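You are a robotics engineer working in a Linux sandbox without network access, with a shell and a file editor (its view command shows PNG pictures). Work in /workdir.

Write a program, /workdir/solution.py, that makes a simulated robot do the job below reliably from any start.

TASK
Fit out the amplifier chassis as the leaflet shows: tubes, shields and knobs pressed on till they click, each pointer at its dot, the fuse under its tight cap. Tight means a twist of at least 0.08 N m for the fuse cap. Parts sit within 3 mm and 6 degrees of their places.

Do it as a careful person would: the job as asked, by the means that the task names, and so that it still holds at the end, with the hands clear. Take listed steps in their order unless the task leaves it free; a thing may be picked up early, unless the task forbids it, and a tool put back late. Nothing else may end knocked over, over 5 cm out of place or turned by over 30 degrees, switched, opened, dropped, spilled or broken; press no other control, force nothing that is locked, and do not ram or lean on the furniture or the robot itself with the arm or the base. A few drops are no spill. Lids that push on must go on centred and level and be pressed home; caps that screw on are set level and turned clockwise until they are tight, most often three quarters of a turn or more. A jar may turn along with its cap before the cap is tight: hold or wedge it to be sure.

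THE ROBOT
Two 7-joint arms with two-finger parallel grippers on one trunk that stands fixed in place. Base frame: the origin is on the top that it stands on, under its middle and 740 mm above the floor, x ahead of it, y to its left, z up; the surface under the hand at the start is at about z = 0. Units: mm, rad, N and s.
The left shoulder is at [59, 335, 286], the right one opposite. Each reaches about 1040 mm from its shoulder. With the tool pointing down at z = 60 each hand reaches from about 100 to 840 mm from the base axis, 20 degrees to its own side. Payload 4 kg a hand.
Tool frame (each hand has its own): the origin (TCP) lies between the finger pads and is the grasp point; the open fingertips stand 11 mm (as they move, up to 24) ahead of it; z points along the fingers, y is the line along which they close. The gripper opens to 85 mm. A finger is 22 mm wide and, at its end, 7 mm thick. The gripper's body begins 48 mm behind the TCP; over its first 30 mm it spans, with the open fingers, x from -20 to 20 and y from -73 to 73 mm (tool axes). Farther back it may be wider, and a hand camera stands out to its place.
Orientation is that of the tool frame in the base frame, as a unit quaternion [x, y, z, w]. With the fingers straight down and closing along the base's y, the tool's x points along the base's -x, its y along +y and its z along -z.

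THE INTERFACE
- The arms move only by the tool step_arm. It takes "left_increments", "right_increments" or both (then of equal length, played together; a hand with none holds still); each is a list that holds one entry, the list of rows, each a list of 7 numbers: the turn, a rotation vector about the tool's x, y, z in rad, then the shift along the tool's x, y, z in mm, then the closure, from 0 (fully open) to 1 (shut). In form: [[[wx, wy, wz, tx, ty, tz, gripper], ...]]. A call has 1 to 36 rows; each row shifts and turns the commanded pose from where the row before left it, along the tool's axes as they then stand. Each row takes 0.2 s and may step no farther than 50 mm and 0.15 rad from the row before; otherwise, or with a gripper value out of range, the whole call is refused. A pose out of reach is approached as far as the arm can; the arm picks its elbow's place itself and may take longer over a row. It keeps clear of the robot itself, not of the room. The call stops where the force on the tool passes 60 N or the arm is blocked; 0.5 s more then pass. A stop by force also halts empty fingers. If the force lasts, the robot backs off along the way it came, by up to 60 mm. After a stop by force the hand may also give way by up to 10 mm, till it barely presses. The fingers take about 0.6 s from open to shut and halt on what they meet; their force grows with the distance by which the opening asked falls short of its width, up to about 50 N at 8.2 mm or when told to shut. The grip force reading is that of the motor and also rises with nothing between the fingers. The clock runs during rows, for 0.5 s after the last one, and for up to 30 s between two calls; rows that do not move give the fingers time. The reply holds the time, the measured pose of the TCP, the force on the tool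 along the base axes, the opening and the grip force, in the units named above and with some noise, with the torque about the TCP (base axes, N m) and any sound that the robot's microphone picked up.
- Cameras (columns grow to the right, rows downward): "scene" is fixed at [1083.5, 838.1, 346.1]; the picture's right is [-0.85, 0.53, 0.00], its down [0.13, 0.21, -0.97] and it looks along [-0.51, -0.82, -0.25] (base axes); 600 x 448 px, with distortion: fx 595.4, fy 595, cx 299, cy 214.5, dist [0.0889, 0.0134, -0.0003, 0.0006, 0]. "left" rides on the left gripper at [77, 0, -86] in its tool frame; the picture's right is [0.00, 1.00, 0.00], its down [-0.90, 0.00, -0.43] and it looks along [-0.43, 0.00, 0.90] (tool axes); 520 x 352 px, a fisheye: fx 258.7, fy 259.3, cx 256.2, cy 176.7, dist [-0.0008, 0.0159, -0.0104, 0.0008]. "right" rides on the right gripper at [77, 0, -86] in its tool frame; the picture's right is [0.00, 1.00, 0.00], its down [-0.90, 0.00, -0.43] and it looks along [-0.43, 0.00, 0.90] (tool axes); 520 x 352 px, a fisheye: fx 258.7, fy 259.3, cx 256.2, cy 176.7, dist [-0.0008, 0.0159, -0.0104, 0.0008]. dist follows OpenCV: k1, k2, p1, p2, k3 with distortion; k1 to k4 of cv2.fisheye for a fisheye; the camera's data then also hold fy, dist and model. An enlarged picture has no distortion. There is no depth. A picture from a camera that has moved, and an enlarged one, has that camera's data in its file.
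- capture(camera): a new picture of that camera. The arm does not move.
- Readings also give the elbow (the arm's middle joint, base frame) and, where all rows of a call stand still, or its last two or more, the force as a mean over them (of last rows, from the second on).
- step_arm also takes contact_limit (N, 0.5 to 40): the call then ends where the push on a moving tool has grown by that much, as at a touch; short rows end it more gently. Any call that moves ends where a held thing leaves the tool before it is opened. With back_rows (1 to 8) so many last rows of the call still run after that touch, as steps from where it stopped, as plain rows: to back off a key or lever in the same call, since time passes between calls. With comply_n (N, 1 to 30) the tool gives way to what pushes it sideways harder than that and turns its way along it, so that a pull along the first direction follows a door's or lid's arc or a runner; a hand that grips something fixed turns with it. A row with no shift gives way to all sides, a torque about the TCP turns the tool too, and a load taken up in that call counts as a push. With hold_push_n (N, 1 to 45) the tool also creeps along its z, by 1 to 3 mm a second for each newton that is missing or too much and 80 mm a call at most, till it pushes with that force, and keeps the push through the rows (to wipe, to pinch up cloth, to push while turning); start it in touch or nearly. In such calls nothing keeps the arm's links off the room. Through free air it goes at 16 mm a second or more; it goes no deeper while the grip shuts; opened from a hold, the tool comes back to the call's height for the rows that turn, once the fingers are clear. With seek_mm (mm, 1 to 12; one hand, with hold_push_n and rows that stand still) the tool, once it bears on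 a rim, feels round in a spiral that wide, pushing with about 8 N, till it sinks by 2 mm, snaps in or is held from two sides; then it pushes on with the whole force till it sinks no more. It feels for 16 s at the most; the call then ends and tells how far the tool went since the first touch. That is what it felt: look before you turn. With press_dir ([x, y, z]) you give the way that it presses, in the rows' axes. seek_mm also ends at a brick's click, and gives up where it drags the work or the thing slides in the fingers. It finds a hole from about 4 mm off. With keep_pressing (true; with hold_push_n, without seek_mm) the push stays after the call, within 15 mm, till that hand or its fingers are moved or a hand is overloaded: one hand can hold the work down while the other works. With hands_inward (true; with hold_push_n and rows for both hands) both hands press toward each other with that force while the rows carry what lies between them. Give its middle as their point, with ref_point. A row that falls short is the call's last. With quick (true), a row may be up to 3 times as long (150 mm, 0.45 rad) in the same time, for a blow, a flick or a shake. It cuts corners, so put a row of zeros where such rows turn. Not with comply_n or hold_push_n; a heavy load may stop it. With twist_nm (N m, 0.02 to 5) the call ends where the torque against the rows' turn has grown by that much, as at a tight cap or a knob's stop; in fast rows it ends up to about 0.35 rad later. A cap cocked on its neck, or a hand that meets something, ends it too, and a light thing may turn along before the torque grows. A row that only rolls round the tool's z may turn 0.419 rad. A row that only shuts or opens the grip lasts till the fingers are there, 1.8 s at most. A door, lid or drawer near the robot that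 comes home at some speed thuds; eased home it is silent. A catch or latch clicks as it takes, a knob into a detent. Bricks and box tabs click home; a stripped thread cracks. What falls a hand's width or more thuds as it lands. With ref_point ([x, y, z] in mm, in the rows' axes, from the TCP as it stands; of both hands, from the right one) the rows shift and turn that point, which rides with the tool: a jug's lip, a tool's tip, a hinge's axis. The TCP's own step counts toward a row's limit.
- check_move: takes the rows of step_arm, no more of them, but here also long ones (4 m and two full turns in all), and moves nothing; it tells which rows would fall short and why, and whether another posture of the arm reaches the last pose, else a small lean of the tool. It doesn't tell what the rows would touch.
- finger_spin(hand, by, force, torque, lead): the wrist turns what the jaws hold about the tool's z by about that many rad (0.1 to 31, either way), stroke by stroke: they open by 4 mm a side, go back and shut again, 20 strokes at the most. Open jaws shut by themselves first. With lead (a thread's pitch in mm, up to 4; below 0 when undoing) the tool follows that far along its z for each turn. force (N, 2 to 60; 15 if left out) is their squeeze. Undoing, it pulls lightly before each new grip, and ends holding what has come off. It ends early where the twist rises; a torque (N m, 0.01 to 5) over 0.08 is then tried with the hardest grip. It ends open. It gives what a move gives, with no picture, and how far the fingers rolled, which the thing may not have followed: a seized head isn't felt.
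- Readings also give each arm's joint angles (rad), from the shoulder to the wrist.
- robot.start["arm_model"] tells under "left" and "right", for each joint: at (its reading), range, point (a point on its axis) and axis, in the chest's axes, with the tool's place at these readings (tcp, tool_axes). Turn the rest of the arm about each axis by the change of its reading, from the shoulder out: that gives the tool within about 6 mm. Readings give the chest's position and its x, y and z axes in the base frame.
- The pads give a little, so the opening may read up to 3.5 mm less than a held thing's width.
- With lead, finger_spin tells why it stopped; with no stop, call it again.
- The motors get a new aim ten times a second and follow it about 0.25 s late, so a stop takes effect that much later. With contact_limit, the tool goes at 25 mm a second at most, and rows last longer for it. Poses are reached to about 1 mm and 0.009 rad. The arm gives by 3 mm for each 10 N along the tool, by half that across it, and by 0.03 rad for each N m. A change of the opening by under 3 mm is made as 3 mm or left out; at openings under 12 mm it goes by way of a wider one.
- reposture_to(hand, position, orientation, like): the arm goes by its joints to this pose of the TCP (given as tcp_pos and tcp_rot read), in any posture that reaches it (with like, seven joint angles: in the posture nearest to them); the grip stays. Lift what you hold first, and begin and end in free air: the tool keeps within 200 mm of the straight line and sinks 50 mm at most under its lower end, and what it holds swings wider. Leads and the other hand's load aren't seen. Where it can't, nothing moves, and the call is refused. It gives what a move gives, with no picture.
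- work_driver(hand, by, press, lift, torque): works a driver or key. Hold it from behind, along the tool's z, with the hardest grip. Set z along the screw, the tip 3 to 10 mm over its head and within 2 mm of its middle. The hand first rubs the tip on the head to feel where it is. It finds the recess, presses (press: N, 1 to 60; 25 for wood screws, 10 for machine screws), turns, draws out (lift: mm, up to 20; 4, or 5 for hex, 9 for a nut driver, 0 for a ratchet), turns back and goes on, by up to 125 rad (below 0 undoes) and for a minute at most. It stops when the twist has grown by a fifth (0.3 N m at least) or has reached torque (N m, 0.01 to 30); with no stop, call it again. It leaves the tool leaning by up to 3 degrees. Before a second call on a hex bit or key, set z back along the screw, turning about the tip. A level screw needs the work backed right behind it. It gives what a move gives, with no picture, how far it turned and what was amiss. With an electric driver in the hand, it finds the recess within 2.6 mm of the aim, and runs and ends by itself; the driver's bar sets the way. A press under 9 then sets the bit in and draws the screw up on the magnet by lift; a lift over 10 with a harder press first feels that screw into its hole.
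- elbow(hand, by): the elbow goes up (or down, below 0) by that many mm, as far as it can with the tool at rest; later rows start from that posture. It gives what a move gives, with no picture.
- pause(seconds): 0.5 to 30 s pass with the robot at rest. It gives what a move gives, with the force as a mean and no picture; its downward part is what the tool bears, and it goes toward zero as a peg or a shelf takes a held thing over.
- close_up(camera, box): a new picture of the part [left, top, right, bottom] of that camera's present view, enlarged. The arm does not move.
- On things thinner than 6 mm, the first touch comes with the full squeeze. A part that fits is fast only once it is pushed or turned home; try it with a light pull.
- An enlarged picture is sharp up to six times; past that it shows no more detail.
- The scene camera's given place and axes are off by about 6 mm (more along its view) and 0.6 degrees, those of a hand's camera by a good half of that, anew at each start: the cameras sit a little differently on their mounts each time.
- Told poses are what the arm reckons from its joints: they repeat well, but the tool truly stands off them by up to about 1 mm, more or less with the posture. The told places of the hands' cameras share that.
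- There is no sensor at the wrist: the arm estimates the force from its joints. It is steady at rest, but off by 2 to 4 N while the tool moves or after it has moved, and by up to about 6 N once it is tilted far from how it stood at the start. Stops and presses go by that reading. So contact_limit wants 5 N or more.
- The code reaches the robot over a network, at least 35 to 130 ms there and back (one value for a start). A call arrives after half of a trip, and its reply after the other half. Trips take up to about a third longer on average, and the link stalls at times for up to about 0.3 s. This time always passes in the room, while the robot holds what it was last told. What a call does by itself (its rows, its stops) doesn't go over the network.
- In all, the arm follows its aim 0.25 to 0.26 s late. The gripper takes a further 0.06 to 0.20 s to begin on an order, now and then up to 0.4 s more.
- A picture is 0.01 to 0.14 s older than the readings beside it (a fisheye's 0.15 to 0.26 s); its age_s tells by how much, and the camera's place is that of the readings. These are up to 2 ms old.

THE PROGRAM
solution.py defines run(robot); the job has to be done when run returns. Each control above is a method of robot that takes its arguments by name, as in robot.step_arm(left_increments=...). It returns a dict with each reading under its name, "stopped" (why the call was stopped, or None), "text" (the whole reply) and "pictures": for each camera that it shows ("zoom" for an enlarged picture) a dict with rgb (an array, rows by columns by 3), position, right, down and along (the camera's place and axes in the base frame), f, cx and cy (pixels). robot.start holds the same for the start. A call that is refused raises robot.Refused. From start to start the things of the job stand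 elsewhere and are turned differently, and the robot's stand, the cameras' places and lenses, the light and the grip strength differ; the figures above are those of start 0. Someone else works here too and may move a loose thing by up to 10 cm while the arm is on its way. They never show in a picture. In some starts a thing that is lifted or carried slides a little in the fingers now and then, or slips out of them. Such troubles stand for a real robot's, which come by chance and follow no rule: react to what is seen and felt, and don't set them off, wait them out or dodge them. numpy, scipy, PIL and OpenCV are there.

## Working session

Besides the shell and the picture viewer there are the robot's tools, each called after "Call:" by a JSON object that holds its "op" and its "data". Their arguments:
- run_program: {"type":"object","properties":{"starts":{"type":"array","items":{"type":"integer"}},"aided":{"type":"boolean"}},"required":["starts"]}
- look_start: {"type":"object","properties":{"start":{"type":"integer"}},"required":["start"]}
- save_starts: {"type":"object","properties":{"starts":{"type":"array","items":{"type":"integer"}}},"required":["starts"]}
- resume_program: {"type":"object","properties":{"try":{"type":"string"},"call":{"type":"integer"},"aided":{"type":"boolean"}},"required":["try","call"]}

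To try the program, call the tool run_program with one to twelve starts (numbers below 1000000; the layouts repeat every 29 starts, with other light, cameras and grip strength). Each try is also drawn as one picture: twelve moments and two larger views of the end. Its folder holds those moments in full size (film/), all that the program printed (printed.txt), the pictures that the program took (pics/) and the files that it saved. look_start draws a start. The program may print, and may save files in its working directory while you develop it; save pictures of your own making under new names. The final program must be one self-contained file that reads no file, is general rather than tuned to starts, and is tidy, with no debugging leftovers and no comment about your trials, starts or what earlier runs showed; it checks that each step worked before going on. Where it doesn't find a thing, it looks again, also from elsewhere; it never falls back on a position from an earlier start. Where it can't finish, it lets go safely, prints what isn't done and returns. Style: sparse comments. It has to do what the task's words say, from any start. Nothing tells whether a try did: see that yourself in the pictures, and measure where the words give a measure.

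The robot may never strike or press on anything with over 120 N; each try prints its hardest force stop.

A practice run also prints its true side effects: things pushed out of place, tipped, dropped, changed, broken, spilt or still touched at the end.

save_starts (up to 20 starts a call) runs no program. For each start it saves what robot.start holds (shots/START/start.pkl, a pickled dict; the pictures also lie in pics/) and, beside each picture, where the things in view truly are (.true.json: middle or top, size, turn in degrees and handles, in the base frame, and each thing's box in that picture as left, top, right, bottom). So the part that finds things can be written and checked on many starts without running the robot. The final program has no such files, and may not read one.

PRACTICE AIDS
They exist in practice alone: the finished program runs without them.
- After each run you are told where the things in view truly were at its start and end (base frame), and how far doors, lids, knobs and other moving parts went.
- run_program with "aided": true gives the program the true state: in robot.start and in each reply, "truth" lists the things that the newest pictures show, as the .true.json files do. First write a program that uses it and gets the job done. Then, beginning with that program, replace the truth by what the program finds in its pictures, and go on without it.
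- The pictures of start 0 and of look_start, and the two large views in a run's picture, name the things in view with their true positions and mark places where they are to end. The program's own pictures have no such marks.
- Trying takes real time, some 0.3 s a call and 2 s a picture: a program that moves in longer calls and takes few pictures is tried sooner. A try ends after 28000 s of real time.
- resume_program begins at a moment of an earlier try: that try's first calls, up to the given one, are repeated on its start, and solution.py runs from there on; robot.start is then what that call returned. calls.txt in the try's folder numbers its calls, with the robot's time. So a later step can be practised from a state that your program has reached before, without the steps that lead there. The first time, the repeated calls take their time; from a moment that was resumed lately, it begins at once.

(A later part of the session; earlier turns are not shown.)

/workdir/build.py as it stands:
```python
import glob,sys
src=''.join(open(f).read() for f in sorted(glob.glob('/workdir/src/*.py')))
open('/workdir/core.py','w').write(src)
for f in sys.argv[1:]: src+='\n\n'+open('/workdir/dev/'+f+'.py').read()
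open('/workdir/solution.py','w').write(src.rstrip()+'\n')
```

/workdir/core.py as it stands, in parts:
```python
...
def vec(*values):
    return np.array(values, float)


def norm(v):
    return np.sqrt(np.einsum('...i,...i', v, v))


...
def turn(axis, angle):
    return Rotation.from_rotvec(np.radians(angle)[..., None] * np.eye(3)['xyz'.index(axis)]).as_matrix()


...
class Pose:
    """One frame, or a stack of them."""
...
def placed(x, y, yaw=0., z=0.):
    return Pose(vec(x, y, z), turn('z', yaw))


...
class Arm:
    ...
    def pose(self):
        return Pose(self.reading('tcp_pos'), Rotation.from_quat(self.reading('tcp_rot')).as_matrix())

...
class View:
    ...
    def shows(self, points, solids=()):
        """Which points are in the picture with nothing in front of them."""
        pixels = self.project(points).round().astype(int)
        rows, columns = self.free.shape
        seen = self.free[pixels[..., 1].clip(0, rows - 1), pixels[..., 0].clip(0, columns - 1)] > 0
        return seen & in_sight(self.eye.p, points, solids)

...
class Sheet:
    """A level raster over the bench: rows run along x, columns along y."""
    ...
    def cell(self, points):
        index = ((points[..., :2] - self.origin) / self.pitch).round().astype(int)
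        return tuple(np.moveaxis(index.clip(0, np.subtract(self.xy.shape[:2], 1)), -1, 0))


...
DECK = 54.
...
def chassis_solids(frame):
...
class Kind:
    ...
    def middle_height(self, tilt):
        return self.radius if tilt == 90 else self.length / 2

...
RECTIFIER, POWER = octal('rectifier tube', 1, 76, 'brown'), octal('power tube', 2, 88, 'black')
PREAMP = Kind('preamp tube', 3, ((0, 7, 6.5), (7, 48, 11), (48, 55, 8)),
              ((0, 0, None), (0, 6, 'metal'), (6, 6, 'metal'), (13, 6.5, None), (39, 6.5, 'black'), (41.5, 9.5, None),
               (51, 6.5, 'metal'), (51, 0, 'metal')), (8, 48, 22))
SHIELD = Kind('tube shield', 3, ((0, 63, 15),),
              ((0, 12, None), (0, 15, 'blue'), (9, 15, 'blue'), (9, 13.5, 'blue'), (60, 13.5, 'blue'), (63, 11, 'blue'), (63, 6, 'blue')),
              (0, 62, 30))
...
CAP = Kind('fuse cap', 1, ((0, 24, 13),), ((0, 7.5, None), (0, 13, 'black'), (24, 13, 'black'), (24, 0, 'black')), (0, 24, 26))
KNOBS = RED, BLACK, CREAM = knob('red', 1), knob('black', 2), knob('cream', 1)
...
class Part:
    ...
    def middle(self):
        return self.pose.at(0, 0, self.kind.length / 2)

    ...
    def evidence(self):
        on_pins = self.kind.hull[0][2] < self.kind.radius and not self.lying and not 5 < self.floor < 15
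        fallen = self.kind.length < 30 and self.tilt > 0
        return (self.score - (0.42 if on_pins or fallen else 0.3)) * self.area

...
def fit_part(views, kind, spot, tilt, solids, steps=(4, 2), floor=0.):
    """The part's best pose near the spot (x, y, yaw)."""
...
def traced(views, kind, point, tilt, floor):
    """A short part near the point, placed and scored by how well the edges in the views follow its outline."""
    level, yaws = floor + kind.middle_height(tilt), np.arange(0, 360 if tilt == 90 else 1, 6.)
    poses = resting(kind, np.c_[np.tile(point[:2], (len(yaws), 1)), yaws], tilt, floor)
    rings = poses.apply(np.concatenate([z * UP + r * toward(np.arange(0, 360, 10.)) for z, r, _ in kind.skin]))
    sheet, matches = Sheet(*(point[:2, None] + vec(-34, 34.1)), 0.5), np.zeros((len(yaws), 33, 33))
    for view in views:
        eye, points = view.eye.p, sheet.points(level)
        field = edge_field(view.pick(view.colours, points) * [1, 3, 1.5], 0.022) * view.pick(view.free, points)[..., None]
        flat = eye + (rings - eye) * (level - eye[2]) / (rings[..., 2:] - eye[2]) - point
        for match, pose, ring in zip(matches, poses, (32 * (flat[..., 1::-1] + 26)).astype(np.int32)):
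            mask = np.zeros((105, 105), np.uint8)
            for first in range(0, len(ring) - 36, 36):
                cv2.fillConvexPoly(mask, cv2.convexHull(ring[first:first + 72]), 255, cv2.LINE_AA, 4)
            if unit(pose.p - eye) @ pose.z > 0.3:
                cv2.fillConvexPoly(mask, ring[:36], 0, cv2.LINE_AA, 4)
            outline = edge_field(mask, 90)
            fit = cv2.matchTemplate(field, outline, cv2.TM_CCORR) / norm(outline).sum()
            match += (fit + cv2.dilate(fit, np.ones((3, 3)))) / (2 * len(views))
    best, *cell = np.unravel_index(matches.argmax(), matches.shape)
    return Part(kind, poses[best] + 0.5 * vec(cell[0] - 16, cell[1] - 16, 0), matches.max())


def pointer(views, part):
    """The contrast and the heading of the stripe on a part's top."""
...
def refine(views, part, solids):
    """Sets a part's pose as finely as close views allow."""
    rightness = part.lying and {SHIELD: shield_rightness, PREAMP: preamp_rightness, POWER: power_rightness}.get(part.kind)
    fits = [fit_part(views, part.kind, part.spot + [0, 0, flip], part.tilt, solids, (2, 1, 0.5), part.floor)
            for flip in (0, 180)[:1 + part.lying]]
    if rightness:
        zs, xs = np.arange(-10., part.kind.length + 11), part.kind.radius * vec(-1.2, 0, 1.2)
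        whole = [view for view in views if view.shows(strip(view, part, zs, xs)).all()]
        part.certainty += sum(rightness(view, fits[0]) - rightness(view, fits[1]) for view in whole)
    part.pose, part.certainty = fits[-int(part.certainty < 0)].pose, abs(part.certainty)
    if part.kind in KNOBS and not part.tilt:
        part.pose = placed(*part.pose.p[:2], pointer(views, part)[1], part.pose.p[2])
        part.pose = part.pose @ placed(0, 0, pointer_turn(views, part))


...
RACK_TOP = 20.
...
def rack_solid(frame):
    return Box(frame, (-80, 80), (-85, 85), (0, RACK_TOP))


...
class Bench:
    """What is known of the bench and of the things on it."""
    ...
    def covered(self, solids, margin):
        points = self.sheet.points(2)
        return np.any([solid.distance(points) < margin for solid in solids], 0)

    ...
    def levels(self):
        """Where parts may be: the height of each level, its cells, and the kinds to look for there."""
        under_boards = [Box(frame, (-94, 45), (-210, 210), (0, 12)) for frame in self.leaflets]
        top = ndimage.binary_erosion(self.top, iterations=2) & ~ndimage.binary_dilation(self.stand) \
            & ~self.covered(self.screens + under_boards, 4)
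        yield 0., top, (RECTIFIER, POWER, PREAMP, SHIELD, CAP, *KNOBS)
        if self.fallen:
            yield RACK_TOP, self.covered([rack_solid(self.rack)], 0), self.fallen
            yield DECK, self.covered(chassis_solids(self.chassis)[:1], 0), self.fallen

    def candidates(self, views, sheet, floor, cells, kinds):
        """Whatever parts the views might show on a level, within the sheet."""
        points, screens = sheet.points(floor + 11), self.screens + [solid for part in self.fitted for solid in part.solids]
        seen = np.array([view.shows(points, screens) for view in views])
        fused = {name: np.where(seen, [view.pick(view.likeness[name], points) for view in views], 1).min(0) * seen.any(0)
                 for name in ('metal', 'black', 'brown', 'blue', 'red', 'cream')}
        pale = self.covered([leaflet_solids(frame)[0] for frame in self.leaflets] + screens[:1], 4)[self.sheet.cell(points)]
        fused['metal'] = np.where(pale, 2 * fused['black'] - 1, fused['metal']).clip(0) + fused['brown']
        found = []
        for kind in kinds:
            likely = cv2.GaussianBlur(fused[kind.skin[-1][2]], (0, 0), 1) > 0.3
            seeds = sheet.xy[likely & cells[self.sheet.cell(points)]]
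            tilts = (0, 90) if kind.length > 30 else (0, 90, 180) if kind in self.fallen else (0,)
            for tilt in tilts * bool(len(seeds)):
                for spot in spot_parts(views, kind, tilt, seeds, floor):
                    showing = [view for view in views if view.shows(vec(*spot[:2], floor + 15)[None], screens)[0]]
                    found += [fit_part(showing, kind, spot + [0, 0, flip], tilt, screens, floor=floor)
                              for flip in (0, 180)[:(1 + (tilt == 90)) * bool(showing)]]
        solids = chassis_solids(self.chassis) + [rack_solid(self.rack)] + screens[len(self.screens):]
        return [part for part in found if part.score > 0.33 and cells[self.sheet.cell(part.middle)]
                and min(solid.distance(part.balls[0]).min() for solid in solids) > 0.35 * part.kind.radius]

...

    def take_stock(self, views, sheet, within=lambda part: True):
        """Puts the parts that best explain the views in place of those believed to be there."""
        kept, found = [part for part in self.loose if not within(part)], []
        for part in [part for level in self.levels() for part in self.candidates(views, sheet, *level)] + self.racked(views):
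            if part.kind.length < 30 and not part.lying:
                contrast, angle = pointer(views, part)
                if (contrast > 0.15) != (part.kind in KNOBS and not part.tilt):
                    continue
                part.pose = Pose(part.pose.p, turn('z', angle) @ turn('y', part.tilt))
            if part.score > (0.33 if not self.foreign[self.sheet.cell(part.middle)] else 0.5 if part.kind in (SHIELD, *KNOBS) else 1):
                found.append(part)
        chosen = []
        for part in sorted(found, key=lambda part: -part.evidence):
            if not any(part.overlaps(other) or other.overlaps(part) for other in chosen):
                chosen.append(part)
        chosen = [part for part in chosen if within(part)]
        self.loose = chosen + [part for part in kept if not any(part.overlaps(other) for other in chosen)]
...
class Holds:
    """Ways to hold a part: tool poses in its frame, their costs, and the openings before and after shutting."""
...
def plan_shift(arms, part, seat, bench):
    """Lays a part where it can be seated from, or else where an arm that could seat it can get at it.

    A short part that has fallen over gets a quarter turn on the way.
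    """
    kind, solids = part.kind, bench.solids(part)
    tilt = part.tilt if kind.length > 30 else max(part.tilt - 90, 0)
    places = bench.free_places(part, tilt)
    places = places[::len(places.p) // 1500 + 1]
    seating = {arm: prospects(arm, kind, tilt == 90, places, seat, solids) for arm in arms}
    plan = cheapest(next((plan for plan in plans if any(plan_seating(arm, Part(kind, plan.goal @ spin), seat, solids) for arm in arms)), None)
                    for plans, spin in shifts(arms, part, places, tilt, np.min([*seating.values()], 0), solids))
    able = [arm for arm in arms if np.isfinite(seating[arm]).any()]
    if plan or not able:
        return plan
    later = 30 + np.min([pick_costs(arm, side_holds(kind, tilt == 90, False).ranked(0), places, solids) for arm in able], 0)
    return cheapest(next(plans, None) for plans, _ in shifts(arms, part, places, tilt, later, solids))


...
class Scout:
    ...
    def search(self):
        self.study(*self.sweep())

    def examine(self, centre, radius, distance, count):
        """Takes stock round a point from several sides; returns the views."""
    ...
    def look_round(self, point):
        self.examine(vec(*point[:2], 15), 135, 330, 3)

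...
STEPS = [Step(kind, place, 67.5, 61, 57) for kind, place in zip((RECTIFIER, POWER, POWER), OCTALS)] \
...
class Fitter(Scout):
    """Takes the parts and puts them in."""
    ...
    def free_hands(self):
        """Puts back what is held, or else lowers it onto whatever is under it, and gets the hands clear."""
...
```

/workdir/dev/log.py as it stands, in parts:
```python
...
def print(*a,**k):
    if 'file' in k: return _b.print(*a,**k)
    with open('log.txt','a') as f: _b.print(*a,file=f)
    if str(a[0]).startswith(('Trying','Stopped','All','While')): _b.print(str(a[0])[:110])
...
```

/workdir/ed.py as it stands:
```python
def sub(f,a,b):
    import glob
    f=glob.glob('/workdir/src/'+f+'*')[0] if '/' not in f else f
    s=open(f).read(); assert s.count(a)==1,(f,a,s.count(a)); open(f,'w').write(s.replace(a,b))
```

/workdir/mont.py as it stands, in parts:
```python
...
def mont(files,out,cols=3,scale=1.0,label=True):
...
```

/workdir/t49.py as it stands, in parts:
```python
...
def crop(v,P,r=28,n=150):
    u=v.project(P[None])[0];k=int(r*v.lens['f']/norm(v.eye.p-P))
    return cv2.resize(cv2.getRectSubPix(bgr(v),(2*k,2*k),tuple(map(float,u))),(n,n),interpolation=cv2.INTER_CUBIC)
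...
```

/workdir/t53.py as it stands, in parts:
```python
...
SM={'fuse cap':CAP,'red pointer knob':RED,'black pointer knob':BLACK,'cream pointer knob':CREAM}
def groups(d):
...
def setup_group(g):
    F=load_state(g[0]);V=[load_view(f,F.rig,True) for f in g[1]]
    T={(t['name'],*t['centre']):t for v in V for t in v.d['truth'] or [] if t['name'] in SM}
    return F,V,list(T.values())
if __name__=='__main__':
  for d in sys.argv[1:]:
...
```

```bash
cd /workdir; export OMP_NUM_THREADS=1 OPENBLAS_NUM_THREADS=1; python3 - <<'E'
from ed import sub
sub('45',"        return self.radius if tilt == 90 else self.length / 2","        return self.radius - 0.3 * self.droop if tilt == 90 else self.length / 2")
sub('45',"""        fallen = self.kind.length < 30 and self.tilt > 0
        return (self.score - (0.42 if on_pins or fallen else 0.3)) * self.area""","""        return (self.score - (0.42 if on_pins else 0.3)) * self.area""")
sub('45',"    return Part(kind, poses[best] + 0.5 * vec(cell[0] - 16, cell[1] - 16, 0), matches.max())",
"    return Part(kind, poses[best] + 0.5 * vec(cell[0] - 16, cell[1] - 16, 0), matches.max() - 0.15, 600.)")
sub('45','''    rightness = part.lying and {SHIELD: shield_rightness, PREAMP: preamp_rightness, POWER: power_rightness}.get(part.kind)
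    fits = [fit_part(views, part.kind, part.spot + [0, 0, flip], part.tilt, solids, (2, 1, 0.5), part.floor)
            for flip in (0, 180)[:1 + part.lying]]
''','''    rightness = part.lying and {SHIELD: shield_rightness, PREAMP: preamp_rightness, POWER: power_rightness}.get(part.kind)
    steps = (0.,) if part.kind.short and part.tilt else (2, 1, 0.5)
    fits = [fit_part(views, part.kind, part.spot + [0, 0, flip], part.tilt, solids, steps, part.floor)
            for flip in (0, 180)[:1 + part.lying]]
''')
sub('50',"""        yield 0., top, (RECTIFIER, POWER, PREAMP, SHIELD, CAP, *KNOBS)
        if self.fallen:
            yield RACK_TOP, self.covered([rack_solid(self.rack)], 0), self.fallen
            yield DECK, self.covered(chassis_solids(self.chassis)[:1], 0), self.fallen
""","""        kinds = [kind for kind in (RECTIFIER, POWER, PREAMP, SHIELD, CAP, *KNOBS)
                 if sum(part.kind is kind for part in self.fitted) < kind.count]
        yield 0., top, kinds
        if fallen := [kind for kind in kinds if kind in self.fallen]:
            yield RACK_TOP, self.covered([rack_solid(self.rack)], 0), fallen
            yield DECK, self.covered(chassis_solids(self.chassis)[:1], 0), fallen
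""")
sub('50',"fused[kind.skin[-1][2]]","fused[kind.colour]")
sub('50',"""            tilts = (0, 90) if kind.length > 30 else (0, 90, 180) if kind in self.fallen else (0,)
            for tilt in tilts * bool(len(seeds)):
""","""            for tilt in ((0,) if kind.short else (0, 90)) * bool(len(seeds)):
""")
sub('50',"if part.score > 0.33 and cells[","if part.score > 0.27 and cells[")
sub('50','''    def take_stock(self''','''    def identify(self, views, blob):
        """A short part as its stripe shows it and, where one may have fallen over, its outline; None if it is no such part."""
        kind, (contrast, angle) = blob.kind, pointer(views, blob)
        upright = (contrast > 0.15) == (kind in KNOBS)
        if not any(other.short and other.colour == kind.colour for other in self.fallen):
            return replace(blob, pose=placed(*blob.pose.p[:2], angle, blob.floor)) if upright else None
        views = [view for view in views if view.shows(blob.middle[None], self.screens)[0]]
        tilts = ([0] * int(upright) + [90, 180] * (kind in self.fallen)) * bool(views)
        fits = [traced(views, kind, blob.middle, tilt, blob.floor) for tilt in tilts]
        return max((fit for fit in fits if fit.score > 0.4), key=lambda fit: fit.score, default=None)

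    def take_stock(self''')
sub('50','''            if part.kind.length < 30 and not part.lying:
                contrast, angle = pointer(views, part)
                if (contrast > 0.15) != (part.kind in KNOBS and not part.tilt):
                    continue
                part.pose = Pose(part.pose.p, turn('z', angle) @ turn('y', part.tilt))
            if part.score > (0.33 if not self.foreign[self.sheet.cell(part.middle)] else 0.5 if part.kind in (SHIELD, *KNOBS) else 1):
                found.append(part)
''','''            least = 0.33 if not self.foreign[self.sheet.cell(part.middle)] else 0.5 if part.kind in (SHIELD, *KNOBS) else 1
            part = self.identify(views, part) if part.kind.short else part
            if part and part.score > least:
                found.append(part)
''')
sub('60',"tilt = part.tilt if kind.length > 30 else max(part.tilt - 90, 0)","tilt = max(part.tilt - 90, 0) if kind.short else part.tilt")
E
python3 build.py; cat > t54.py <<'E'
from t53 import *
for d in sys.argv[1:]:
    seen=set()
    for g in groups(d):
        F,V,T=setup_group(g);b=F.bench;R=135 if g[3]==3 else 40;c=g[2]
        n=len(b.fitted);b.fitted=[p for p in b.fitted if p.pose.p[2]>0]
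        order=[CAP,RED,BLACK,BLACK,CREAM] if '032' in d else [s.kind for s in STEPS]
        if n>=len(order) or not order[n].short: continue
        b.fallen={k for k in order[:n+1] if k.short}
        T=[t for t in T if norm((vec(*t['centre'])-c)[:2])<R and not any(norm(p.middle-t['centre'])<6 for p in b.fitted)]
        key=(n,g[3],*(c/20).round(),*sorted((t['name'],t['tilt'],*(vec(*t['centre'])/8).round()) for t in T))
        if key in seen: continue
        seen.add(key);b.loose=[];t0=time.time()
        b.take_stock(V,Sheet(*(c[:2,None]+(R+32)*vec(-1,1)),4),lambda p:norm((p.middle-c)[:2])<R)
        out=[];L=[p for p in b.loose if p.kind.short]
        for t in T:
            m=[p for p in L if norm((p.middle-t['centre'])[:2])<6];p=m and m[0]
            ok=p and p.kind is SM[t['name']] and abs(p.tilt-t['tilt'])<30 and abs(p.middle[2]-t['centre'][2])<4
            if p: L.remove(p)
            if not ok or t['tilt']>10: out.append(f"{'ok' if ok else 'BAD'} {t['name'][:5]} {t['tilt']} z{t['centre'][2]:.0f}"+(f" -> {p.kind.name[:5]} {p.tilt} z{p.middle[2]:.0f} {p.score:.2f}" if p else ' missed'))
        out+=[f'FALSE {p.kind.name[:5]} {p.tilt} {p.middle.round()} {p.score:.2f}' for p in L]
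        if out: print(d[-2:],g[1][0][-7:-4],g[3],order[n].name[:5],'|'.join(out),f'{time.time()-t0:.0f}s',flush=True)
E
(timeout 560 python3 t54.py runs/032_start24 > /tmp/a.txt 2>&1 &) ; timeout 560 python3 t54.py runs/032_start0 runs/032_start19; cat /tmp/a.txt
```

```text
t0 033 2 fuse  BAD fuse  0 z12 missed 3s
t0 036 3 fuse  ok fuse  180 z12 -> fuse  180 z12 0.53 6s
t0 126 2 fuse  BAD fuse  180 z12 missed 2s
t0 128 3 fuse  ok fuse  180 z12 -> fuse  180 z12 0.56 6s
t0 134 3 fuse  FALSE black 0 [722. 330.  10.] 0.64 5s
t0 160 2 red k FALSE red k 0 [670. 302.  10.] 0.82 3s
t0 163 3 red k FALSE cream 0 [657. 243.  10.] 0.79|FALSE red k 90 [645. 346.  12.] 0.71|FALSE black 0 [725. 329.  10.] 0.70 3s
t0 168 3 red k FALSE cream 0 [656. 241.  10.] 0.83|FALSE black 0 [724. 329.  10.] 0.62|FALSE red k 90 [644. 345.  12.] 0.59 5s
t0 268 3 red k FALSE cream 0 [657. 243.  10.] 0.81|FALSE black 0 [724. 330.  10.] 0.63|FALSE red k 90 [644. 345.  12.] 0.58 6s
t0 315 2 black FALSE black 0 [724. 330.  10.] 0.60 3s
t0 318 3 black FALSE black 0 [739. 140.  64.] 0.52 3s
t0 321 2 black FALSE black 0 [516. 433.  10.] 0.60 3s
t0 324 3 black FALSE black 0 [573. 394.  10.] 0.69|FALSE red k 90 [644. 344.  12.] 0.42 7s
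t0 327 2 black FALSE black 0 [573. 393.  10.] 0.64 3s
t0 336 2 black FALSE black 0 [738. 140.  64.] 0.46 1s
t0 339 3 black FALSE black 0 [724.  92.  64.] 0.56 4s
t0 342 2 black FALSE black 0 [724.  92.  64.] 0.59 2s
t0 391 2 black FALSE black 0 [724.  92.  64.] 0.58 1s
t0 393 2 black FALSE black 0 [725.  92.  64.] 0.57 1s
t0 418 2 black FALSE black 0 [724.  93.  64.] 0.59 1s
t0 438 2 cream FALSE cream 0 [657. 241.  10.] 0.72 2s
t0 565 3 cream FALSE cream 180 [657. 228.  10.] 0.74 6s
t0 568 2 cream FALSE cream 180 [656. 228.  10.] 0.76 1s
t0 570 2 cream FALSE black 0 [724.  92.  64.] 0.56 1s
19 030 3 fuse  ok fuse  90 z13 -> fuse  90 z13 0.59 6s
19 033 2 fuse  ok fuse  90 z13 -> fuse  90 z13 0.64 3s
19 036 3 fuse  BAD fuse  180 z12 missed 8s
19 039 2 fuse  ok fuse  180 z12 -> fuse  180 z12 0.51 3s
19 041 3 fuse  ok fuse  180 z12 -> fuse  180 z12 0.50 7s
19 052 2 fuse  FALSE cream 0 [641. 603.   9.] 0.74|FALSE fuse  180 [660. 622.  12.] 0.50 3s
19 054 3 fuse  FALSE red k 0 [629. 649.   9.] 0.83|FALSE cream 0 [641. 603.  10.] 0.77|FALSE black 0 [721. 595.  10.] 0.70|FALSE fuse  180 [660. 622.  12.] 0.49 8s
19 077 3 red k ok fuse  180 z12 -> fuse  180 z12 0.52 8s
19 083 3 red k ok red p 96 z67 -> red k 90 z66 0.66 6s
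19 086 2 red k ok red p 96 z67 -> red k 90 z66 0.67 1s
19 090 3 red k ok red p 96 z67 -> red k 90 z66 0.54 3s
19 093 2 red k ok red p 96 z67 -> red k 90 z66 0.58 1s
19 095 3 red k ok red p 96 z67 -> red k 90 z66 0.61 1s
19 098 2 red k ok red p 96 z67 -> red k 90 z66 0.61 1s
19 122 3 red k ok red p 96 z67 -> red k 90 z66 0.56 3s
19 125 2 red k ok red p 96 z67 -> red k 90 z66 0.57 1s
19 127 3 red k ok red p 96 z67 -> red k 90 z66 0.70 3s
19 130 2 red k ok red p 96 z67 -> red k 90 z66 0.72 1s
19 160 3 black ok fuse  180 z12 -> fuse  180 z12 0.50|ok black 96 z12 -> black 90 z12 0.51 7s
19 166 3 black BAD fuse  180 z12 missed|ok black 96 z12 -> black 90 z12 0.48 7s
19 173 2 black ok black 96 z12 -> black 90 z12 0.58 3s
19 176 3 black FALSE cream 0 [641. 601.  10.] 0.79|FALSE black 180 [736. 570.  10.] 0.59|FALSE fuse  180 [662. 621.  12.] 0.49 5s
19 270 3 black FALSE cream 0 [641. 602.  10.] 0.76|FALSE fuse  180 [660. 621.  12.] 0.51 8s
19 273 2 black FALSE cream 0 [642. 602.  10.] 0.77|FALSE fuse  180 [661. 622.  12.] 0.53 5s
19 282 3 black FALSE cream 0 [641. 603.  10.] 0.79|FALSE black 180 [735. 571.  10.] 0.54|FALSE fuse  180 [661. 622.  12.] 0.53 9s
19 285 2 cream FALSE cream 0 [641. 602.  10.] 0.75|FALSE fuse  180 [661. 622.  12.] 0.56 4s
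19 288 3 cream FALSE cream 0 [650. 581.  10.] 0.71|FALSE fuse  180 [661. 622.  12.] 0.59|FALSE black 180 [735. 570.  10.] 0.57 10s
19 291 2 cream FALSE cream 0 [650. 581.  10.] 0.75|FALSE fuse  180 [661. 621.  12.] 0.51 5s
19 299 2 cream FALSE cream 0 [649. 601.  10.] 0.71|FALSE fuse  180 [663. 626.  12.] 0.51 4s
19 374 2 cream FALSE cream 0 [609. 668.  10.] 0.77 4s
24 033 2 fuse  BAD fuse  0 z12 missed 3s
24 158 3 red k ok red p 96 z12 -> red k 90 z12 0.76 5s
24 161 2 red k ok red p 96 z12 -> red k 90 z12 0.78 1s
24 164 3 red k FALSE red k 180 [755. 296.  10.] 0.81|FALSE black 0 [802. 241.  10.] 0.63 5s
24 167 2 red k FALSE red k 180 [755. 296.  10.] 0.81 2s
24 173 2 red k ok red p 96 z12 -> red k 90 z12 0.75 4s
24 176 3 red k ok red p 96 z67 -> red k 90 z66 0.72 4s
24 179 2 red k ok red p 96 z67 -> red k 90 z66 0.71 1s
24 183 2 red k ok red p 180 z64 -> red k 180 z64 0.80 1s
24 186 2 red k ok red p 96 z12 -> red k 90 z12 0.77 3s
24 197 3 black ok black 96 z12 -> black 90 z12 0.52 7s
24 200 2 black ok black 96 z12 -> black 90 z12 0.54 3s
24 203 3 black BAD black 0 z9 missed|BAD black 180 z9 missed 9s
24 224 2 black BAD black 0 z9 missed 4s
24 227 2 black BAD black 0 z9 missed 5s
24 341 3 cream ok black 180 z9 -> black 180 z10 0.61|ok cream 96 z12 -> cream 90 z12 0.69 7s
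24 344 2 cream ok cream 96 z12 -> cream 90 z12 0.60 1s
24 346 3 cream ok cream 96 z12 -> cream 90 z12 0.64 7s
24 349 2 cream ok cream 96 z12 -> cream 90 z12 0.53 1s
24 368 3 cream ok cream 96 z12 -> cream 90 z12 0.63 6s
```

```bash
cd /workdir; export OMP_NUM_THREADS=1 OPENBLAS_NUM_THREADS=1; cat > t55.py <<'E'
from t53 import *
from t49 import crop
ims=[]
for d,n,P,kind in (('032_start0',33,None,CAP),('032_start0',126,None,CAP),('032_start0',318,(739,140,64),BLACK),('032_start0',342,(724,92,64),BLACK),('032_start19',36,None,CAP),('032_start19',166,None,CAP),('032_start24',33,None,CAP),('032_start24',203,None,BLACK),('032_start24',224,None,BLACK)):
    g=[g for g in groups('runs/'+d) if int(g[1][0][-7:-4])==n][0];F,V,T=setup_group(g);b=F.bench
    for Q in [vec(*P)] if P else [vec(*t['centre']) for t in T if SM[t['name']] is kind and norm(t['centre']-g[2])<135 and t['centre'][2]<30][:2]:
        fl=0 if Q[2]<30 else 54
        u=fit_part(V,kind,vec(*Q[:2],0),0,b.screens,floor=fl)
        print(d,n,Q,f'up {u.score:.2f} ptr {pointer(V,u)[0]:.2f}',[round(traced(V,k,u.middle,tl,fl).score,2) for k in (CAP,BLACK) for tl in(0,90,180)])
        for v in V[:2]:
            im=crop(v,Q,32,180);im=np.clip(255*(im/255.)**.6,0,255).astype('u1');cv2.putText(im,f'{d[-2:]} {n}',(2,12),0,.4,(255,255,255));ims.append(im)
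mont(ims,'v/m.png',8,1)
E
python3 t55.py
```

```text
032_start0 33 [749. 384.  12.] up 0.75 ptr 0.03 [np.float64(0.45), np.float64(0.29), np.float64(0.24), np.float64(0.55), np.float64(0.33), np.float64(0.31)]
032_start0 126 [662. 429.  12.] up 0.82 ptr 0.26 [np.float64(0.51), np.float64(0.29), np.float64(0.52), np.float64(0.4), np.float64(0.24), np.float64(0.33)]
032_start0 318 [739. 140.  64.] up 0.67 ptr 1.13 [np.float64(0.28), np.float64(0.18), np.float64(0.18), np.float64(0.52), np.float64(0.28), np.float64(0.15)]
032_start0 342 [724.  92.  64.] up 0.69 ptr 1.02 [np.float64(0.44), np.float64(0.26), np.float64(0.27), np.float64(0.59), np.float64(0.3), np.float64(0.2)]
032_start19 36 [657. 622.  12.] up 0.67 ptr 0.22 [np.float64(0.36), np.float64(0.25), np.float64(0.45), np.float64(0.32), np.float64(0.25), np.float64(0.35)]
032_start19 166 [660. 622.  12.] up 0.51 ptr 0.38 [np.float64(0.21), np.float64(0.14), np.float64(0.2), np.float64(0.17), np.float64(0.1), np.float64(0.1)]
032_start24 33 [718. 400.  12.] up 0.75 ptr 0.05 [np.float64(0.49), np.float64(0.31), np.float64(0.27), np.float64(0.52), np.float64(0.32), np.float64(0.35)]
032_start24 203 [823. 252.   9.] up 0.57 ptr 1.17 [np.float64(0.25), np.float64(0.24), np.float64(0.22), np.float64(0.55), np.float64(0.31), np.float64(0.26)]
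032_start24 203 [792. 224.   9.] up 0.65 ptr 0.04 [np.float64(0.46), np.float64(0.31), np.float64(0.29), np.float64(0.53), np.float64(0.36), np.float64(0.59)]
032_start24 224 [823. 252.   9.] up 0.74 ptr 1.11 [np.float64(0.44), np.float64(0.27), np.float64(0.28), np.float64(0.64), np.float64(0.31), np.float64(0.21)]
032_start24 224 [792. 224.   9.] up 0.73 ptr 0.06 [np.float64(0.46), np.float64(0.31), np.float64(0.27), np.float64(0.47), np.float64(0.29), np.float64(0.66)]
```

View /workdir/v/m.png

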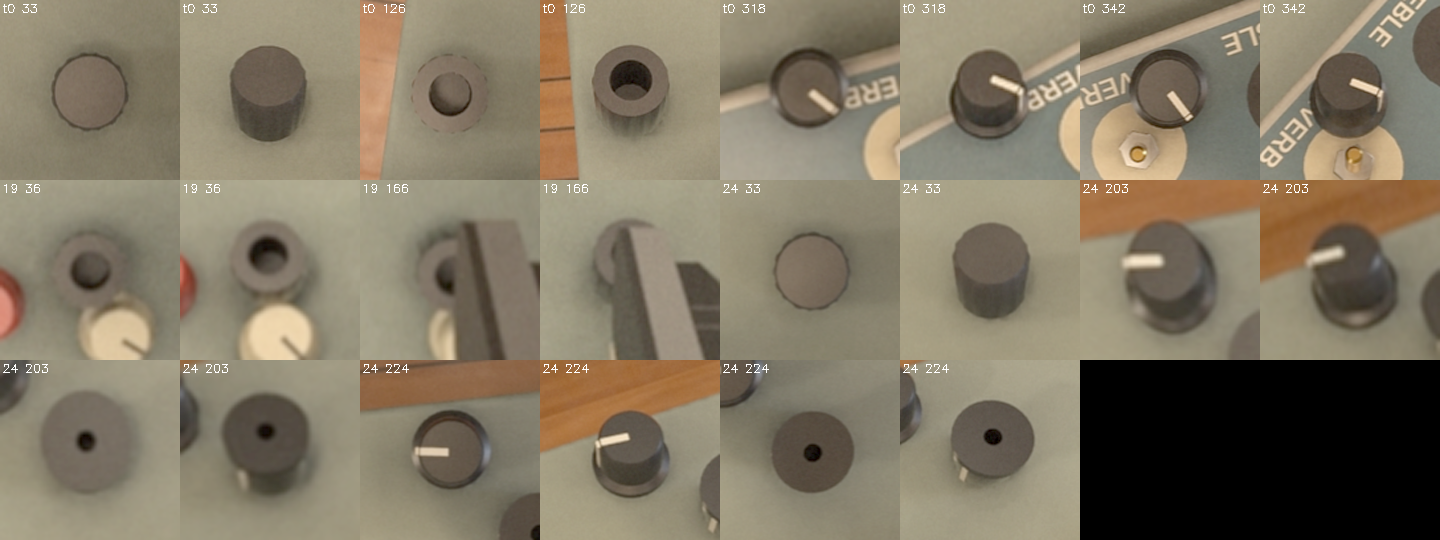

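```bash
cd /workdir; export OMP_NUM_THREADS=1 OPENBLAS_NUM_THREADS=1; sed -i 's/^for d in sys.argv\[1:\]:/for k in (RECTIFIER,POWER,PREAMP): object.__setattr__(k,"count",0)\nfor d in sys.argv[1:]:/' t54.py; (timeout 560 python3 t54.py runs/032_start24 > /tmp/a.txt 2>&1 &) ; timeout 560 python3 t54.py runs/032_start0 runs/032_start19 | grep BAD; grep BAD /tmp/a.txt; cat dev/drops.txt
```

```text
19 166 3 black BAD fuse  180 z12 missed|ok black 96 z12 -> black 90 z12 0.48 3s
dict(steps=[10,11,12,13,14],per=2,where=[0,0,.15,.3,.5],rounds=10)
```

```bash
cd /workdir; export OMP_NUM_THREADS=1 OPENBLAS_NUM_THREADS=1
cat >> dev/drops.py <<'E'
for _k in (RECTIFIER,POWER,PREAMP,SHIELD):
    if _k not in [s.kind for s in STEPS]:
        pass
_levels=Bench.levels
def levels(self):
    for z,c,k in _levels(self):
        yield z,c,[q for q in k if not self.fallen or q in [s.kind for s in STEPS] or q.short or q is SHIELD]
Bench.levels=levels
E
cat > dev/fusedata.py <<'E'
def recover(self):
    self.free_hands();lost=self.dropped;self.dropped=None
    if not lost: return
    self.rig.seen={};self.look_round(lost.middle)
    T=[t for t in self.rig.seen.values() if t['name']=='cartridge fuse'];print('Trying: fuse',lost.middle.round(),T and (T[-1]['centre'],T[-1]['tilt']))
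    if T: self.examine(vec(*T[-1]['centre']),40,230,2)
    self.search()
    raise SystemError
Fitter.recover=recover
_run=run
def run(robot):
    try: _run(robot)
    except SystemError: pass
E
echo "dict(steps=[9],per=1,where=[0,0,0,.3,.6],rounds=3)" > dev/drops.txt; python3 build.py hooks log drops fusedata
```

```text
(no output)
```

Call:
{"op": "run_program", "data": {"starts": [1,2,6,13,21,27], "aided": true}}

```text
start 1: the program ran to its end; ended at 242 s after 152 calls; force stops 0; side effects: none; picture: runs/037_start1/film.png
truly, at the start (base frame, mm): amplifier chassis middle [634.0, 459.0, 58.0], turned 90.0 degrees; cartridge fuse middle [737.0, 203.0, 22.0], turned 96.0 degrees; rectifier tube middle [634.0, 163.0, 48.0], turned 96.0 degrees; power tube middle [502.0, 68.0, 16.0], turned -156.0 degrees; power tube middle [628.0, 220.0, 54.0], turned 96.0 degrees; preamp tube middle [619.0, 21.0, 11.0], turned -158.0 degrees; preamp tube middle [699.0, 170.0, 41.0], turned 96.0 degrees; preamp tube middle [693.0, 227.0, 41.0], turned 96.0 degrees; tube shield middle [556.0, 687.0, 15.0], turned -124.0 degrees; tube shield middle [527.0, 779.0, 15.0], turned 15.0 degrees; tube shield middle [349.0, 778.0, 15.0], turned -7.0 degrees; fuse cap middle [733.0, 760.0, 12.0], turned -108.0 degrees; red pointer knob middle [663.0, 771.0, 9.0], turned 106.0 degrees; black pointer knob middle [750.0, 694.0, 9.0], turned 127.0 degrees; black pointer knob middle [535.0, 850.0, 9.0], turned 156.0 degrees; cream pointer knob middle [670.0, 685.0, 9.0], turned -31.0 degrees
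truly, at the end (base frame, mm): amplifier chassis middle [634.0, 459.0, 58.0], turned 90.0 degrees; cartridge fuse middle [745.0, 187.0, 23.0], turned 42.0 degrees; rectifier tube middle [634.0, 163.0, 48.0], turned 96.0 degrees; power tube middle [502.0, 68.0, 16.0], turned -156.0 degrees; power tube middle [628.0, 220.0, 54.0], turned 96.0 degrees; preamp tube middle [619.0, 21.0, 11.0], turned -158.0 degrees; preamp tube middle [699.0, 170.0, 41.0], turned 96.0 degrees; preamp tube middle [693.0, 227.0, 41.0], turned 96.0 degrees; tube shield middle [556.0, 687.0, 15.0], turned -124.0 degrees; tube shield middle [527.0, 779.0, 15.0], turned 15.0 degrees; tube shield middle [349.0, 778.0, 15.0], turned -7.0 degrees; fuse cap middle [733.0, 760.0, 12.0], turned -108.0 degrees; red pointer knob middle [663.0, 771.0, 9.0], turned 106.0 degrees; black pointer knob middle [750.0, 694.0, 9.0], turned 127.0 degrees; black pointer knob middle [535.0, 850.0, 9.0], turned 156.0 degrees; cream pointer knob middle [670.0, 685.0, 9.0], turned -31.0 degrees
Trying again: the fuse slipped out.
Trying: fuse

start 2: the program ran to its end; ended at 291 s after 175 calls; force stops 0; side effects: none; picture: runs/037_start2/film.png
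truly, at the start (base frame, mm): amplifier chassis middle [670.0, 44.0, 58.0], turned 101.0 degrees; rectifier tube middle [640.0, -258.0, 48.0], turned 82.0 degrees; power tube middle [552.0, -398.0, 16.0], turned 167.0 degrees; power tube middle [558.0, -263.0, 16.0], turned 21.0 degrees; preamp tube middle [645.0, -428.0, 11.0], turned 106.0 degrees; preamp tube middle [705.0, -267.0, 41.0], turned 82.0 degrees; preamp tube middle [713.0, -209.0, 41.0], turned 82.0 degrees; tube shield middle [598.0, 289.0, 15.0], turned -14.0 degrees; tube shield middle [496.0, 363.0, 15.0], turned -94.0 degrees; tube shield middle [582.0, 404.0, 15.0], turned -17.0 degrees; fuse cap middle [804.0, 390.0, 12.0], turned -57.0 degrees; red pointer knob middle [586.0, 346.0, 9.0], turned 28.0 degrees; black pointer knob middle [770.0, 275.0, 9.0], turned -149.0 degrees; black pointer knob middle [719.0, 394.0, 9.0], turned 174.0 degrees; cream pointer knob middle [686.0, 275.0, 9.0], turned 73.0 degrees; amplifier leaflet middle [416.0, 60.0, 133.0], turned 92.0 degrees
truly, at the end (base frame, mm): amplifier chassis middle [670.0, 44.0, 58.0], turned 101.0 degrees; cartridge fuse middle [737.0, -241.0, 23.0], turned 83.0 degrees; rectifier tube middle [640.0, -258.0, 48.0], turned 82.0 degrees; power tube middle [552.0, -398.0, 16.0], turned 167.0 degrees; power tube middle [558.0, -263.0, 16.0], turned 21.0 degrees; preamp tube middle [645.0, -428.0, 11.0], turned 106.0 degrees; preamp tube middle [705.0, -267.0, 41.0], turned 82.0 degrees; preamp tube middle [713.0, -209.0, 41.0], turned 82.0 degrees; tube shield middle [598.0, 289.0, 15.0], turned -14.0 degrees; tube shield middle [496.0, 363.0, 15.0], turned -94.0 degrees; tube shield middle [582.0, 404.0, 15.0], turned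 -17.0 degrees; fuse cap middle [804.0, 390.0, 12.0], turned -57.0 degrees; red pointer knob middle [586.0, 346.0, 9.0], turned 28.0 degrees; black pointer knob middle [770.0, 275.0, 9.0], turned -149.0 degrees; black pointer knob middle [719.0, 394.0, 9.0], turned 174.0 degrees; cream pointer knob middle [686.0, 275.0, 9.0], turned 73.0 degrees
Trying again: the fuse slipped out.
Trying: fuse

start 6: the program ran to its end; ended at 243 s after 148 calls; force stops 0; side effects: none; picture: runs/037_start6/film.png
truly, at the start (base frame, mm): amplifier chassis middle [646.0, 416.0, 58.0], turned 90.0 degrees; rectifier tube middle [640.0, 116.0, 48.0], turned 88.0 degrees; power tube middle [564.0, -25.0, 16.0], turned -114.0 degrees; power tube middle [565.0, 157.0, 16.0], turned 7.0 degrees; preamp tube middle [688.0, -39.0, 11.0], turned -120.0 degrees; preamp tube middle [705.0, 115.0, 41.0], turned 88.0 degrees; preamp tube middle [706.0, 173.0, 41.0], turned 88.0 degrees; tube shield middle [572.0, 651.0, 15.0], turned 4.0 degrees; tube shield middle [465.0, 735.0, 15.0], turned 39.0 degrees; tube shield middle [639.0, 766.0, 15.0], turned -173.0 degrees; fuse cap middle [764.0, 803.0, 12.0], turned 80.0 degrees; red pointer knob middle [723.0, 728.0, 9.0], turned -5.0 degrees; black pointer knob middle [774.0, 529.0, 9.0], turned -102.0 degrees; black pointer knob middle [549.0, 725.0, 9.0], turned -108.0 degrees; cream pointer knob middle [626.0, 707.0, 9.0], turned 73.0 degrees; amplifier leaflet middle [407.0, 370.0, 133.0], turned 87.0 degrees
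truly, at the end (base frame, mm): amplifier chassis middle [646.0, 416.0, 58.0], turned 90.0 degrees; cartridge fuse middle [689.0, 253.0, 71.0], turned 119.0 degrees; rectifier tube middle [640.0, 116.0, 48.0], turned 88.0 degrees; power tube middle [564.0, -25.0, 16.0], turned -114.0 degrees; power tube middle [565.0, 157.0, 16.0], turned 7.0 degrees; preamp tube middle [688.0, -39.0, 11.0], turned -120.0 degrees; preamp tube middle [705.0, 115.0, 41.0], turned 88.0 degrees; preamp tube middle [706.0, 173.0, 41.0], turned 88.0 degrees; tube shield middle [572.0, 651.0, 15.0], turned 4.0 degrees; tube shield middle [465.0, 735.0, 15.0], turned 39.0 degrees; tube shield middle [639.0, 766.0, 15.0], turned -173.0 degrees; fuse cap middle [764.0, 803.0, 12.0], turned 80.0 degrees; red pointer knob middle [723.0, 728.0, 9.0], turned -5.0 degrees; black pointer knob middle [774.0, 529.0, 9.0], turned -102.0 degrees; black pointer knob middle [549.0, 725.0, 9.0], turned -108.0 degrees; cream pointer knob middle [626.0, 707.0, 9.0], turned 73.0 degrees
Trying again: the fuse slipped out.
Trying: fuse

start 13: the program ran to its end; ended at 224 s after 147 calls; force stops 0; side effects: none; picture: runs/037_start13/film.png
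truly, at the start (base frame, mm): amplifier chassis middle [608.0, 413.0, 58.0], turned 91.0 degrees; cartridge fuse middle [722.0, 144.0, 22.0], turned 90.0 degrees; rectifier tube middle [615.0, 115.0, 48.0], turned 90.0 degrees; power tube middle [585.0, -25.0, 16.0], turned -90.0 degrees; power tube middle [559.0, 174.0, 16.0], turned 1.0 degrees; preamp tube middle [647.0, -28.0, 11.0], turned 45.0 degrees; preamp tube middle [680.0, 115.0, 41.0], turned 90.0 degrees; preamp tube middle [680.0, 173.0, 41.0], turned 90.0 degrees; tube shield middle [560.0, 650.0, 15.0], turned -24.0 degrees; tube shield middle [482.0, 746.0, 15.0], turned 85.0 degrees; tube shield middle [546.0, 784.0, 15.0], turned -114.0 degrees; fuse cap middle [796.0, 797.0, 12.0], turned -133.0 degrees; red pointer knob middle [659.0, 735.0, 9.0], turned 98.0 degrees; black pointer knob middle [737.0, 667.0, 9.0], turned 99.0 degrees; black pointer knob middle [635.0, 792.0, 9.0], turned -128.0 degrees; cream pointer knob middle [672.0, 664.0, 9.0], turned 167.0 degrees
truly, at the end (base frame, mm): amplifier chassis middle [608.0, 413.0, 58.0], turned 91.0 degrees; cartridge fuse middle [719.0, 148.0, 23.0], turned 46.0 degrees; rectifier tube middle [615.0, 115.0, 48.0], turned 90.0 degrees; power tube middle [585.0, -25.0, 16.0], turned -90.0 degrees; power tube middle [559.0, 174.0, 16.0], turned 1.0 degrees; preamp tube middle [647.0, -28.0, 11.0], turned 45.0 degrees; preamp tube middle [680.0, 115.0, 41.0], turned 90.0 degrees; preamp tube middle [680.0, 173.0, 41.0], turned 90.0 degrees; tube shield middle [560.0, 650.0, 15.0], turned -24.0 degrees; tube shield middle [482.0, 746.0, 15.0], turned 85.0 degrees; tube shield middle [546.0, 784.0, 15.0], turned -114.0 degrees; fuse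 cap middle [796.0, 797.0, 12.0], turned -133.0 degrees; red pointer knob middle [659.0, 735.0, 9.0], turned 98.0 degrees; black pointer knob middle [737.0, 667.0, 9.0], turned 99.0 degrees; black pointer knob middle [635.0, 792.0, 9.0], turned -128.0 degrees; cream pointer knob middle [672.0, 664.0, 9.0], turned 167.0 degrees
Trying again: the fuse slipped out.
Trying: fuse

start 21: the program ran to its end; ended at 273 s after 173 calls; force stops 0; side effects: none; picture: runs/037_start21/film.png
truly, at the start (base frame, mm): amplifier chassis middle [689.0, 6.0, 58.0], turned 92.0 degrees; cartridge fuse middle [761.0, -253.0, 22.0], turned 93.0 degrees; rectifier tube middle [565.0, -254.0, 16.0], turned -6.0 degrees; power tube middle [576.0, -336.0, 44.0], turned 38.0 degrees; power tube middle [412.0, -216.0, 16.0], turned -167.0 degrees; preamp tube middle [683.0, -402.0, 11.0], turned -108.0 degrees; preamp tube middle [721.0, -284.0, 41.0], turned 93.0 degrees; preamp tube middle [718.0, -226.0, 41.0], turned 93.0 degrees; tube shield middle [553.0, 258.0, 15.0], turned -100.0 degrees; tube shield middle [493.0, 363.0, 15.0], turned 107.0 degrees; tube shield middle [561.0, 351.0, 15.0], turned 74.0 degrees; fuse cap middle [775.0, 324.0, 12.0], turned -21.0 degrees; red pointer knob middle [627.0, 355.0, 9.0], turned -22.0 degrees; black pointer knob middle [690.0, 228.0, 9.0], turned 170.0 degrees; black pointer knob middle [768.0, 401.0, 9.0], turned 173.0 degrees; cream pointer knob middle [546.0, 160.0, 9.0], turned -108.0 degrees
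truly, at the end (base frame, mm): amplifier chassis middle [689.0, 6.0, 58.0], turned 92.0 degrees; cartridge fuse middle [747.0, -211.0, 36.0], turned 91.0 degrees; rectifier tube middle [565.0, -254.0, 16.0], turned -6.0 degrees; power tube middle [576.0, -336.0, 44.0], turned 38.0 degrees; power tube middle [412.0, -216.0, 16.0], turned -167.0 degrees; preamp tube middle [683.0, -402.0, 11.0], turned -108.0 degrees; preamp tube middle [721.0, -284.0, 41.0], turned 93.0 degrees; preamp tube middle [718.0, -226.0, 41.0], turned 93.0 degrees; tube shield middle [553.0, 258.0, 15.0], turned -100.0 degrees; tube shield middle [493.0, 363.0, 15.0], turned 107.0 degrees; tube shield middle [561.0, 351.0, 15.0], turned 74.0 degrees; fuse cap middle [775.0, 324.0, 12.0], turned -21.0 degrees; red pointer knob middle [627.0, 355.0, 9.0], turned -22.0 degrees; black pointer knob middle [690.0, 228.0, 9.0], turned 170.0 degrees; black pointer knob middle [768.0, 401.0, 9.0], turned 173.0 degrees; cream pointer knob middle [546.0, 160.0, 9.0], turned -108.0 degrees
Trying again: the fuse slipped out.
Trying: fuse

start 27: the program ran to its end; ended at 237 s after 147 calls; force stops 0; side effects: none; picture: runs/037_start27/film.png
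truly, at the start (base frame, mm): amplifier chassis middle [637.0, 457.0, 58.0], turned 92.0 degrees; rectifier tube middle [500.0, 97.0, 16.0], turned -156.0 degrees; power tube middle [529.0, 16.0, 16.0], turned -92.0 degrees; power tube middle [565.0, 223.0, 54.0], turned 90.0 degrees; preamp tube middle [653.0, 35.0, 11.0], turned -172.0 degrees; preamp tube middle [630.0, 165.0, 41.0], turned 90.0 degrees; preamp tube middle [630.0, 223.0, 41.0], turned 90.0 degrees; tube shield middle [493.0, 681.0, 15.0], turned -70.0 degrees; tube shield middle [525.0, 759.0, 15.0], turned -167.0 degrees; tube shield middle [536.0, 834.0, 15.0], turned -81.0 degrees; fuse cap middle [700.0, 800.0, 12.0], turned 163.0 degrees; red pointer knob middle [616.0, 766.0, 9.0], turned 123.0 degrees; black pointer knob middle [726.0, 697.0, 9.0], turned -171.0 degrees; black pointer knob middle [653.0, 855.0, 9.0], turned -149.0 degrees; cream pointer knob middle [644.0, 712.0, 9.0], turned 114.0 degrees; amplifier leaflet middle [349.0, 550.0, 133.0], turned 91.0 degrees
truly, at the end (base frame, mm): amplifier chassis middle [637.0, 457.0, 58.0], turned 92.0 degrees; cartridge fuse middle [675.0, 173.0, 23.0], turned 29.0 degrees; rectifier tube middle [500.0, 97.0, 16.0], turned -156.0 degrees; power tube middle [529.0, 16.0, 16.0], turned -92.0 degrees; power tube middle [565.0, 223.0, 54.0], turned 90.0 degrees; preamp tube middle [653.0, 35.0, 11.0], turned -172.0 degrees; preamp tube middle [630.0, 165.0, 41.0], turned 90.0 degrees; preamp tube middle [630.0, 223.0, 41.0], turned 90.0 degrees; tube shield middle [493.0, 681.0, 15.0], turned -70.0 degrees; tube shield middle [525.0, 759.0, 15.0], turned -167.0 degrees; tube shield middle [536.0, 834.0, 15.0], turned -81.0 degrees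; fuse cap middle [700.0, 800.0, 12.0], turned 163.0 degrees; red pointer knob middle [616.0, 766.0, 9.0], turned 123.0 degrees; black pointer knob middle [726.0, 697.0, 9.0], turned -171.0 degrees; black pointer knob middle [653.0, 855.0, 9.0], turned -149.0 degrees; cream pointer knob middle [644.0, 712.0, 9.0], turned 114.0 degrees
Trying again: the fuse slipped out.
Trying: fuse
```

```bash
cd /workdir; export OMP_NUM_THREADS=1 OPENBLAS_NUM_THREADS=1; python3 build.py; cat > t56.py <<'E'
from t53 import *
from t49 import crop
TRUE={1:(745,187,23),2:(737,-241,23),6:(689,253,71),13:(719,148,23),21:(747,-211,36),27:(675,173,23)}
if __name__=='__main__':
  ims=[]
  for s,P in TRUE.items():
    G=groups(f'runs/037_start{s}');print(s,[(g[1][0][-7:-4],g[3]) for g in G])
    for g in G[1:]:
        F,V,T=setup_group(g)
        for v in V:
            im=crop(v,vec(*P),45,240);cv2.putText(im,f'{s}',(2,12),0,.4,(255,255,255));ims.append(im)
    while len(ims)%5: ims.append(np.zeros((240,240,3),'u1'))
  mont(ims,'v/m.png',5,1)
E
python3 t56.py
```

```text
1 [('027', 2), ('030', 3), ('033', 2)]
2 [('033', 2), ('036', 3), ('039', 2)]
6 [('027', 2), ('030', 3), ('033', 2)]
13 [('027', 2), ('030', 3), ('033', 2)]
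21 [('033', 2), ('036', 3), ('039', 2)]
27 [('027', 2), ('030', 3), ('033', 2)]
```

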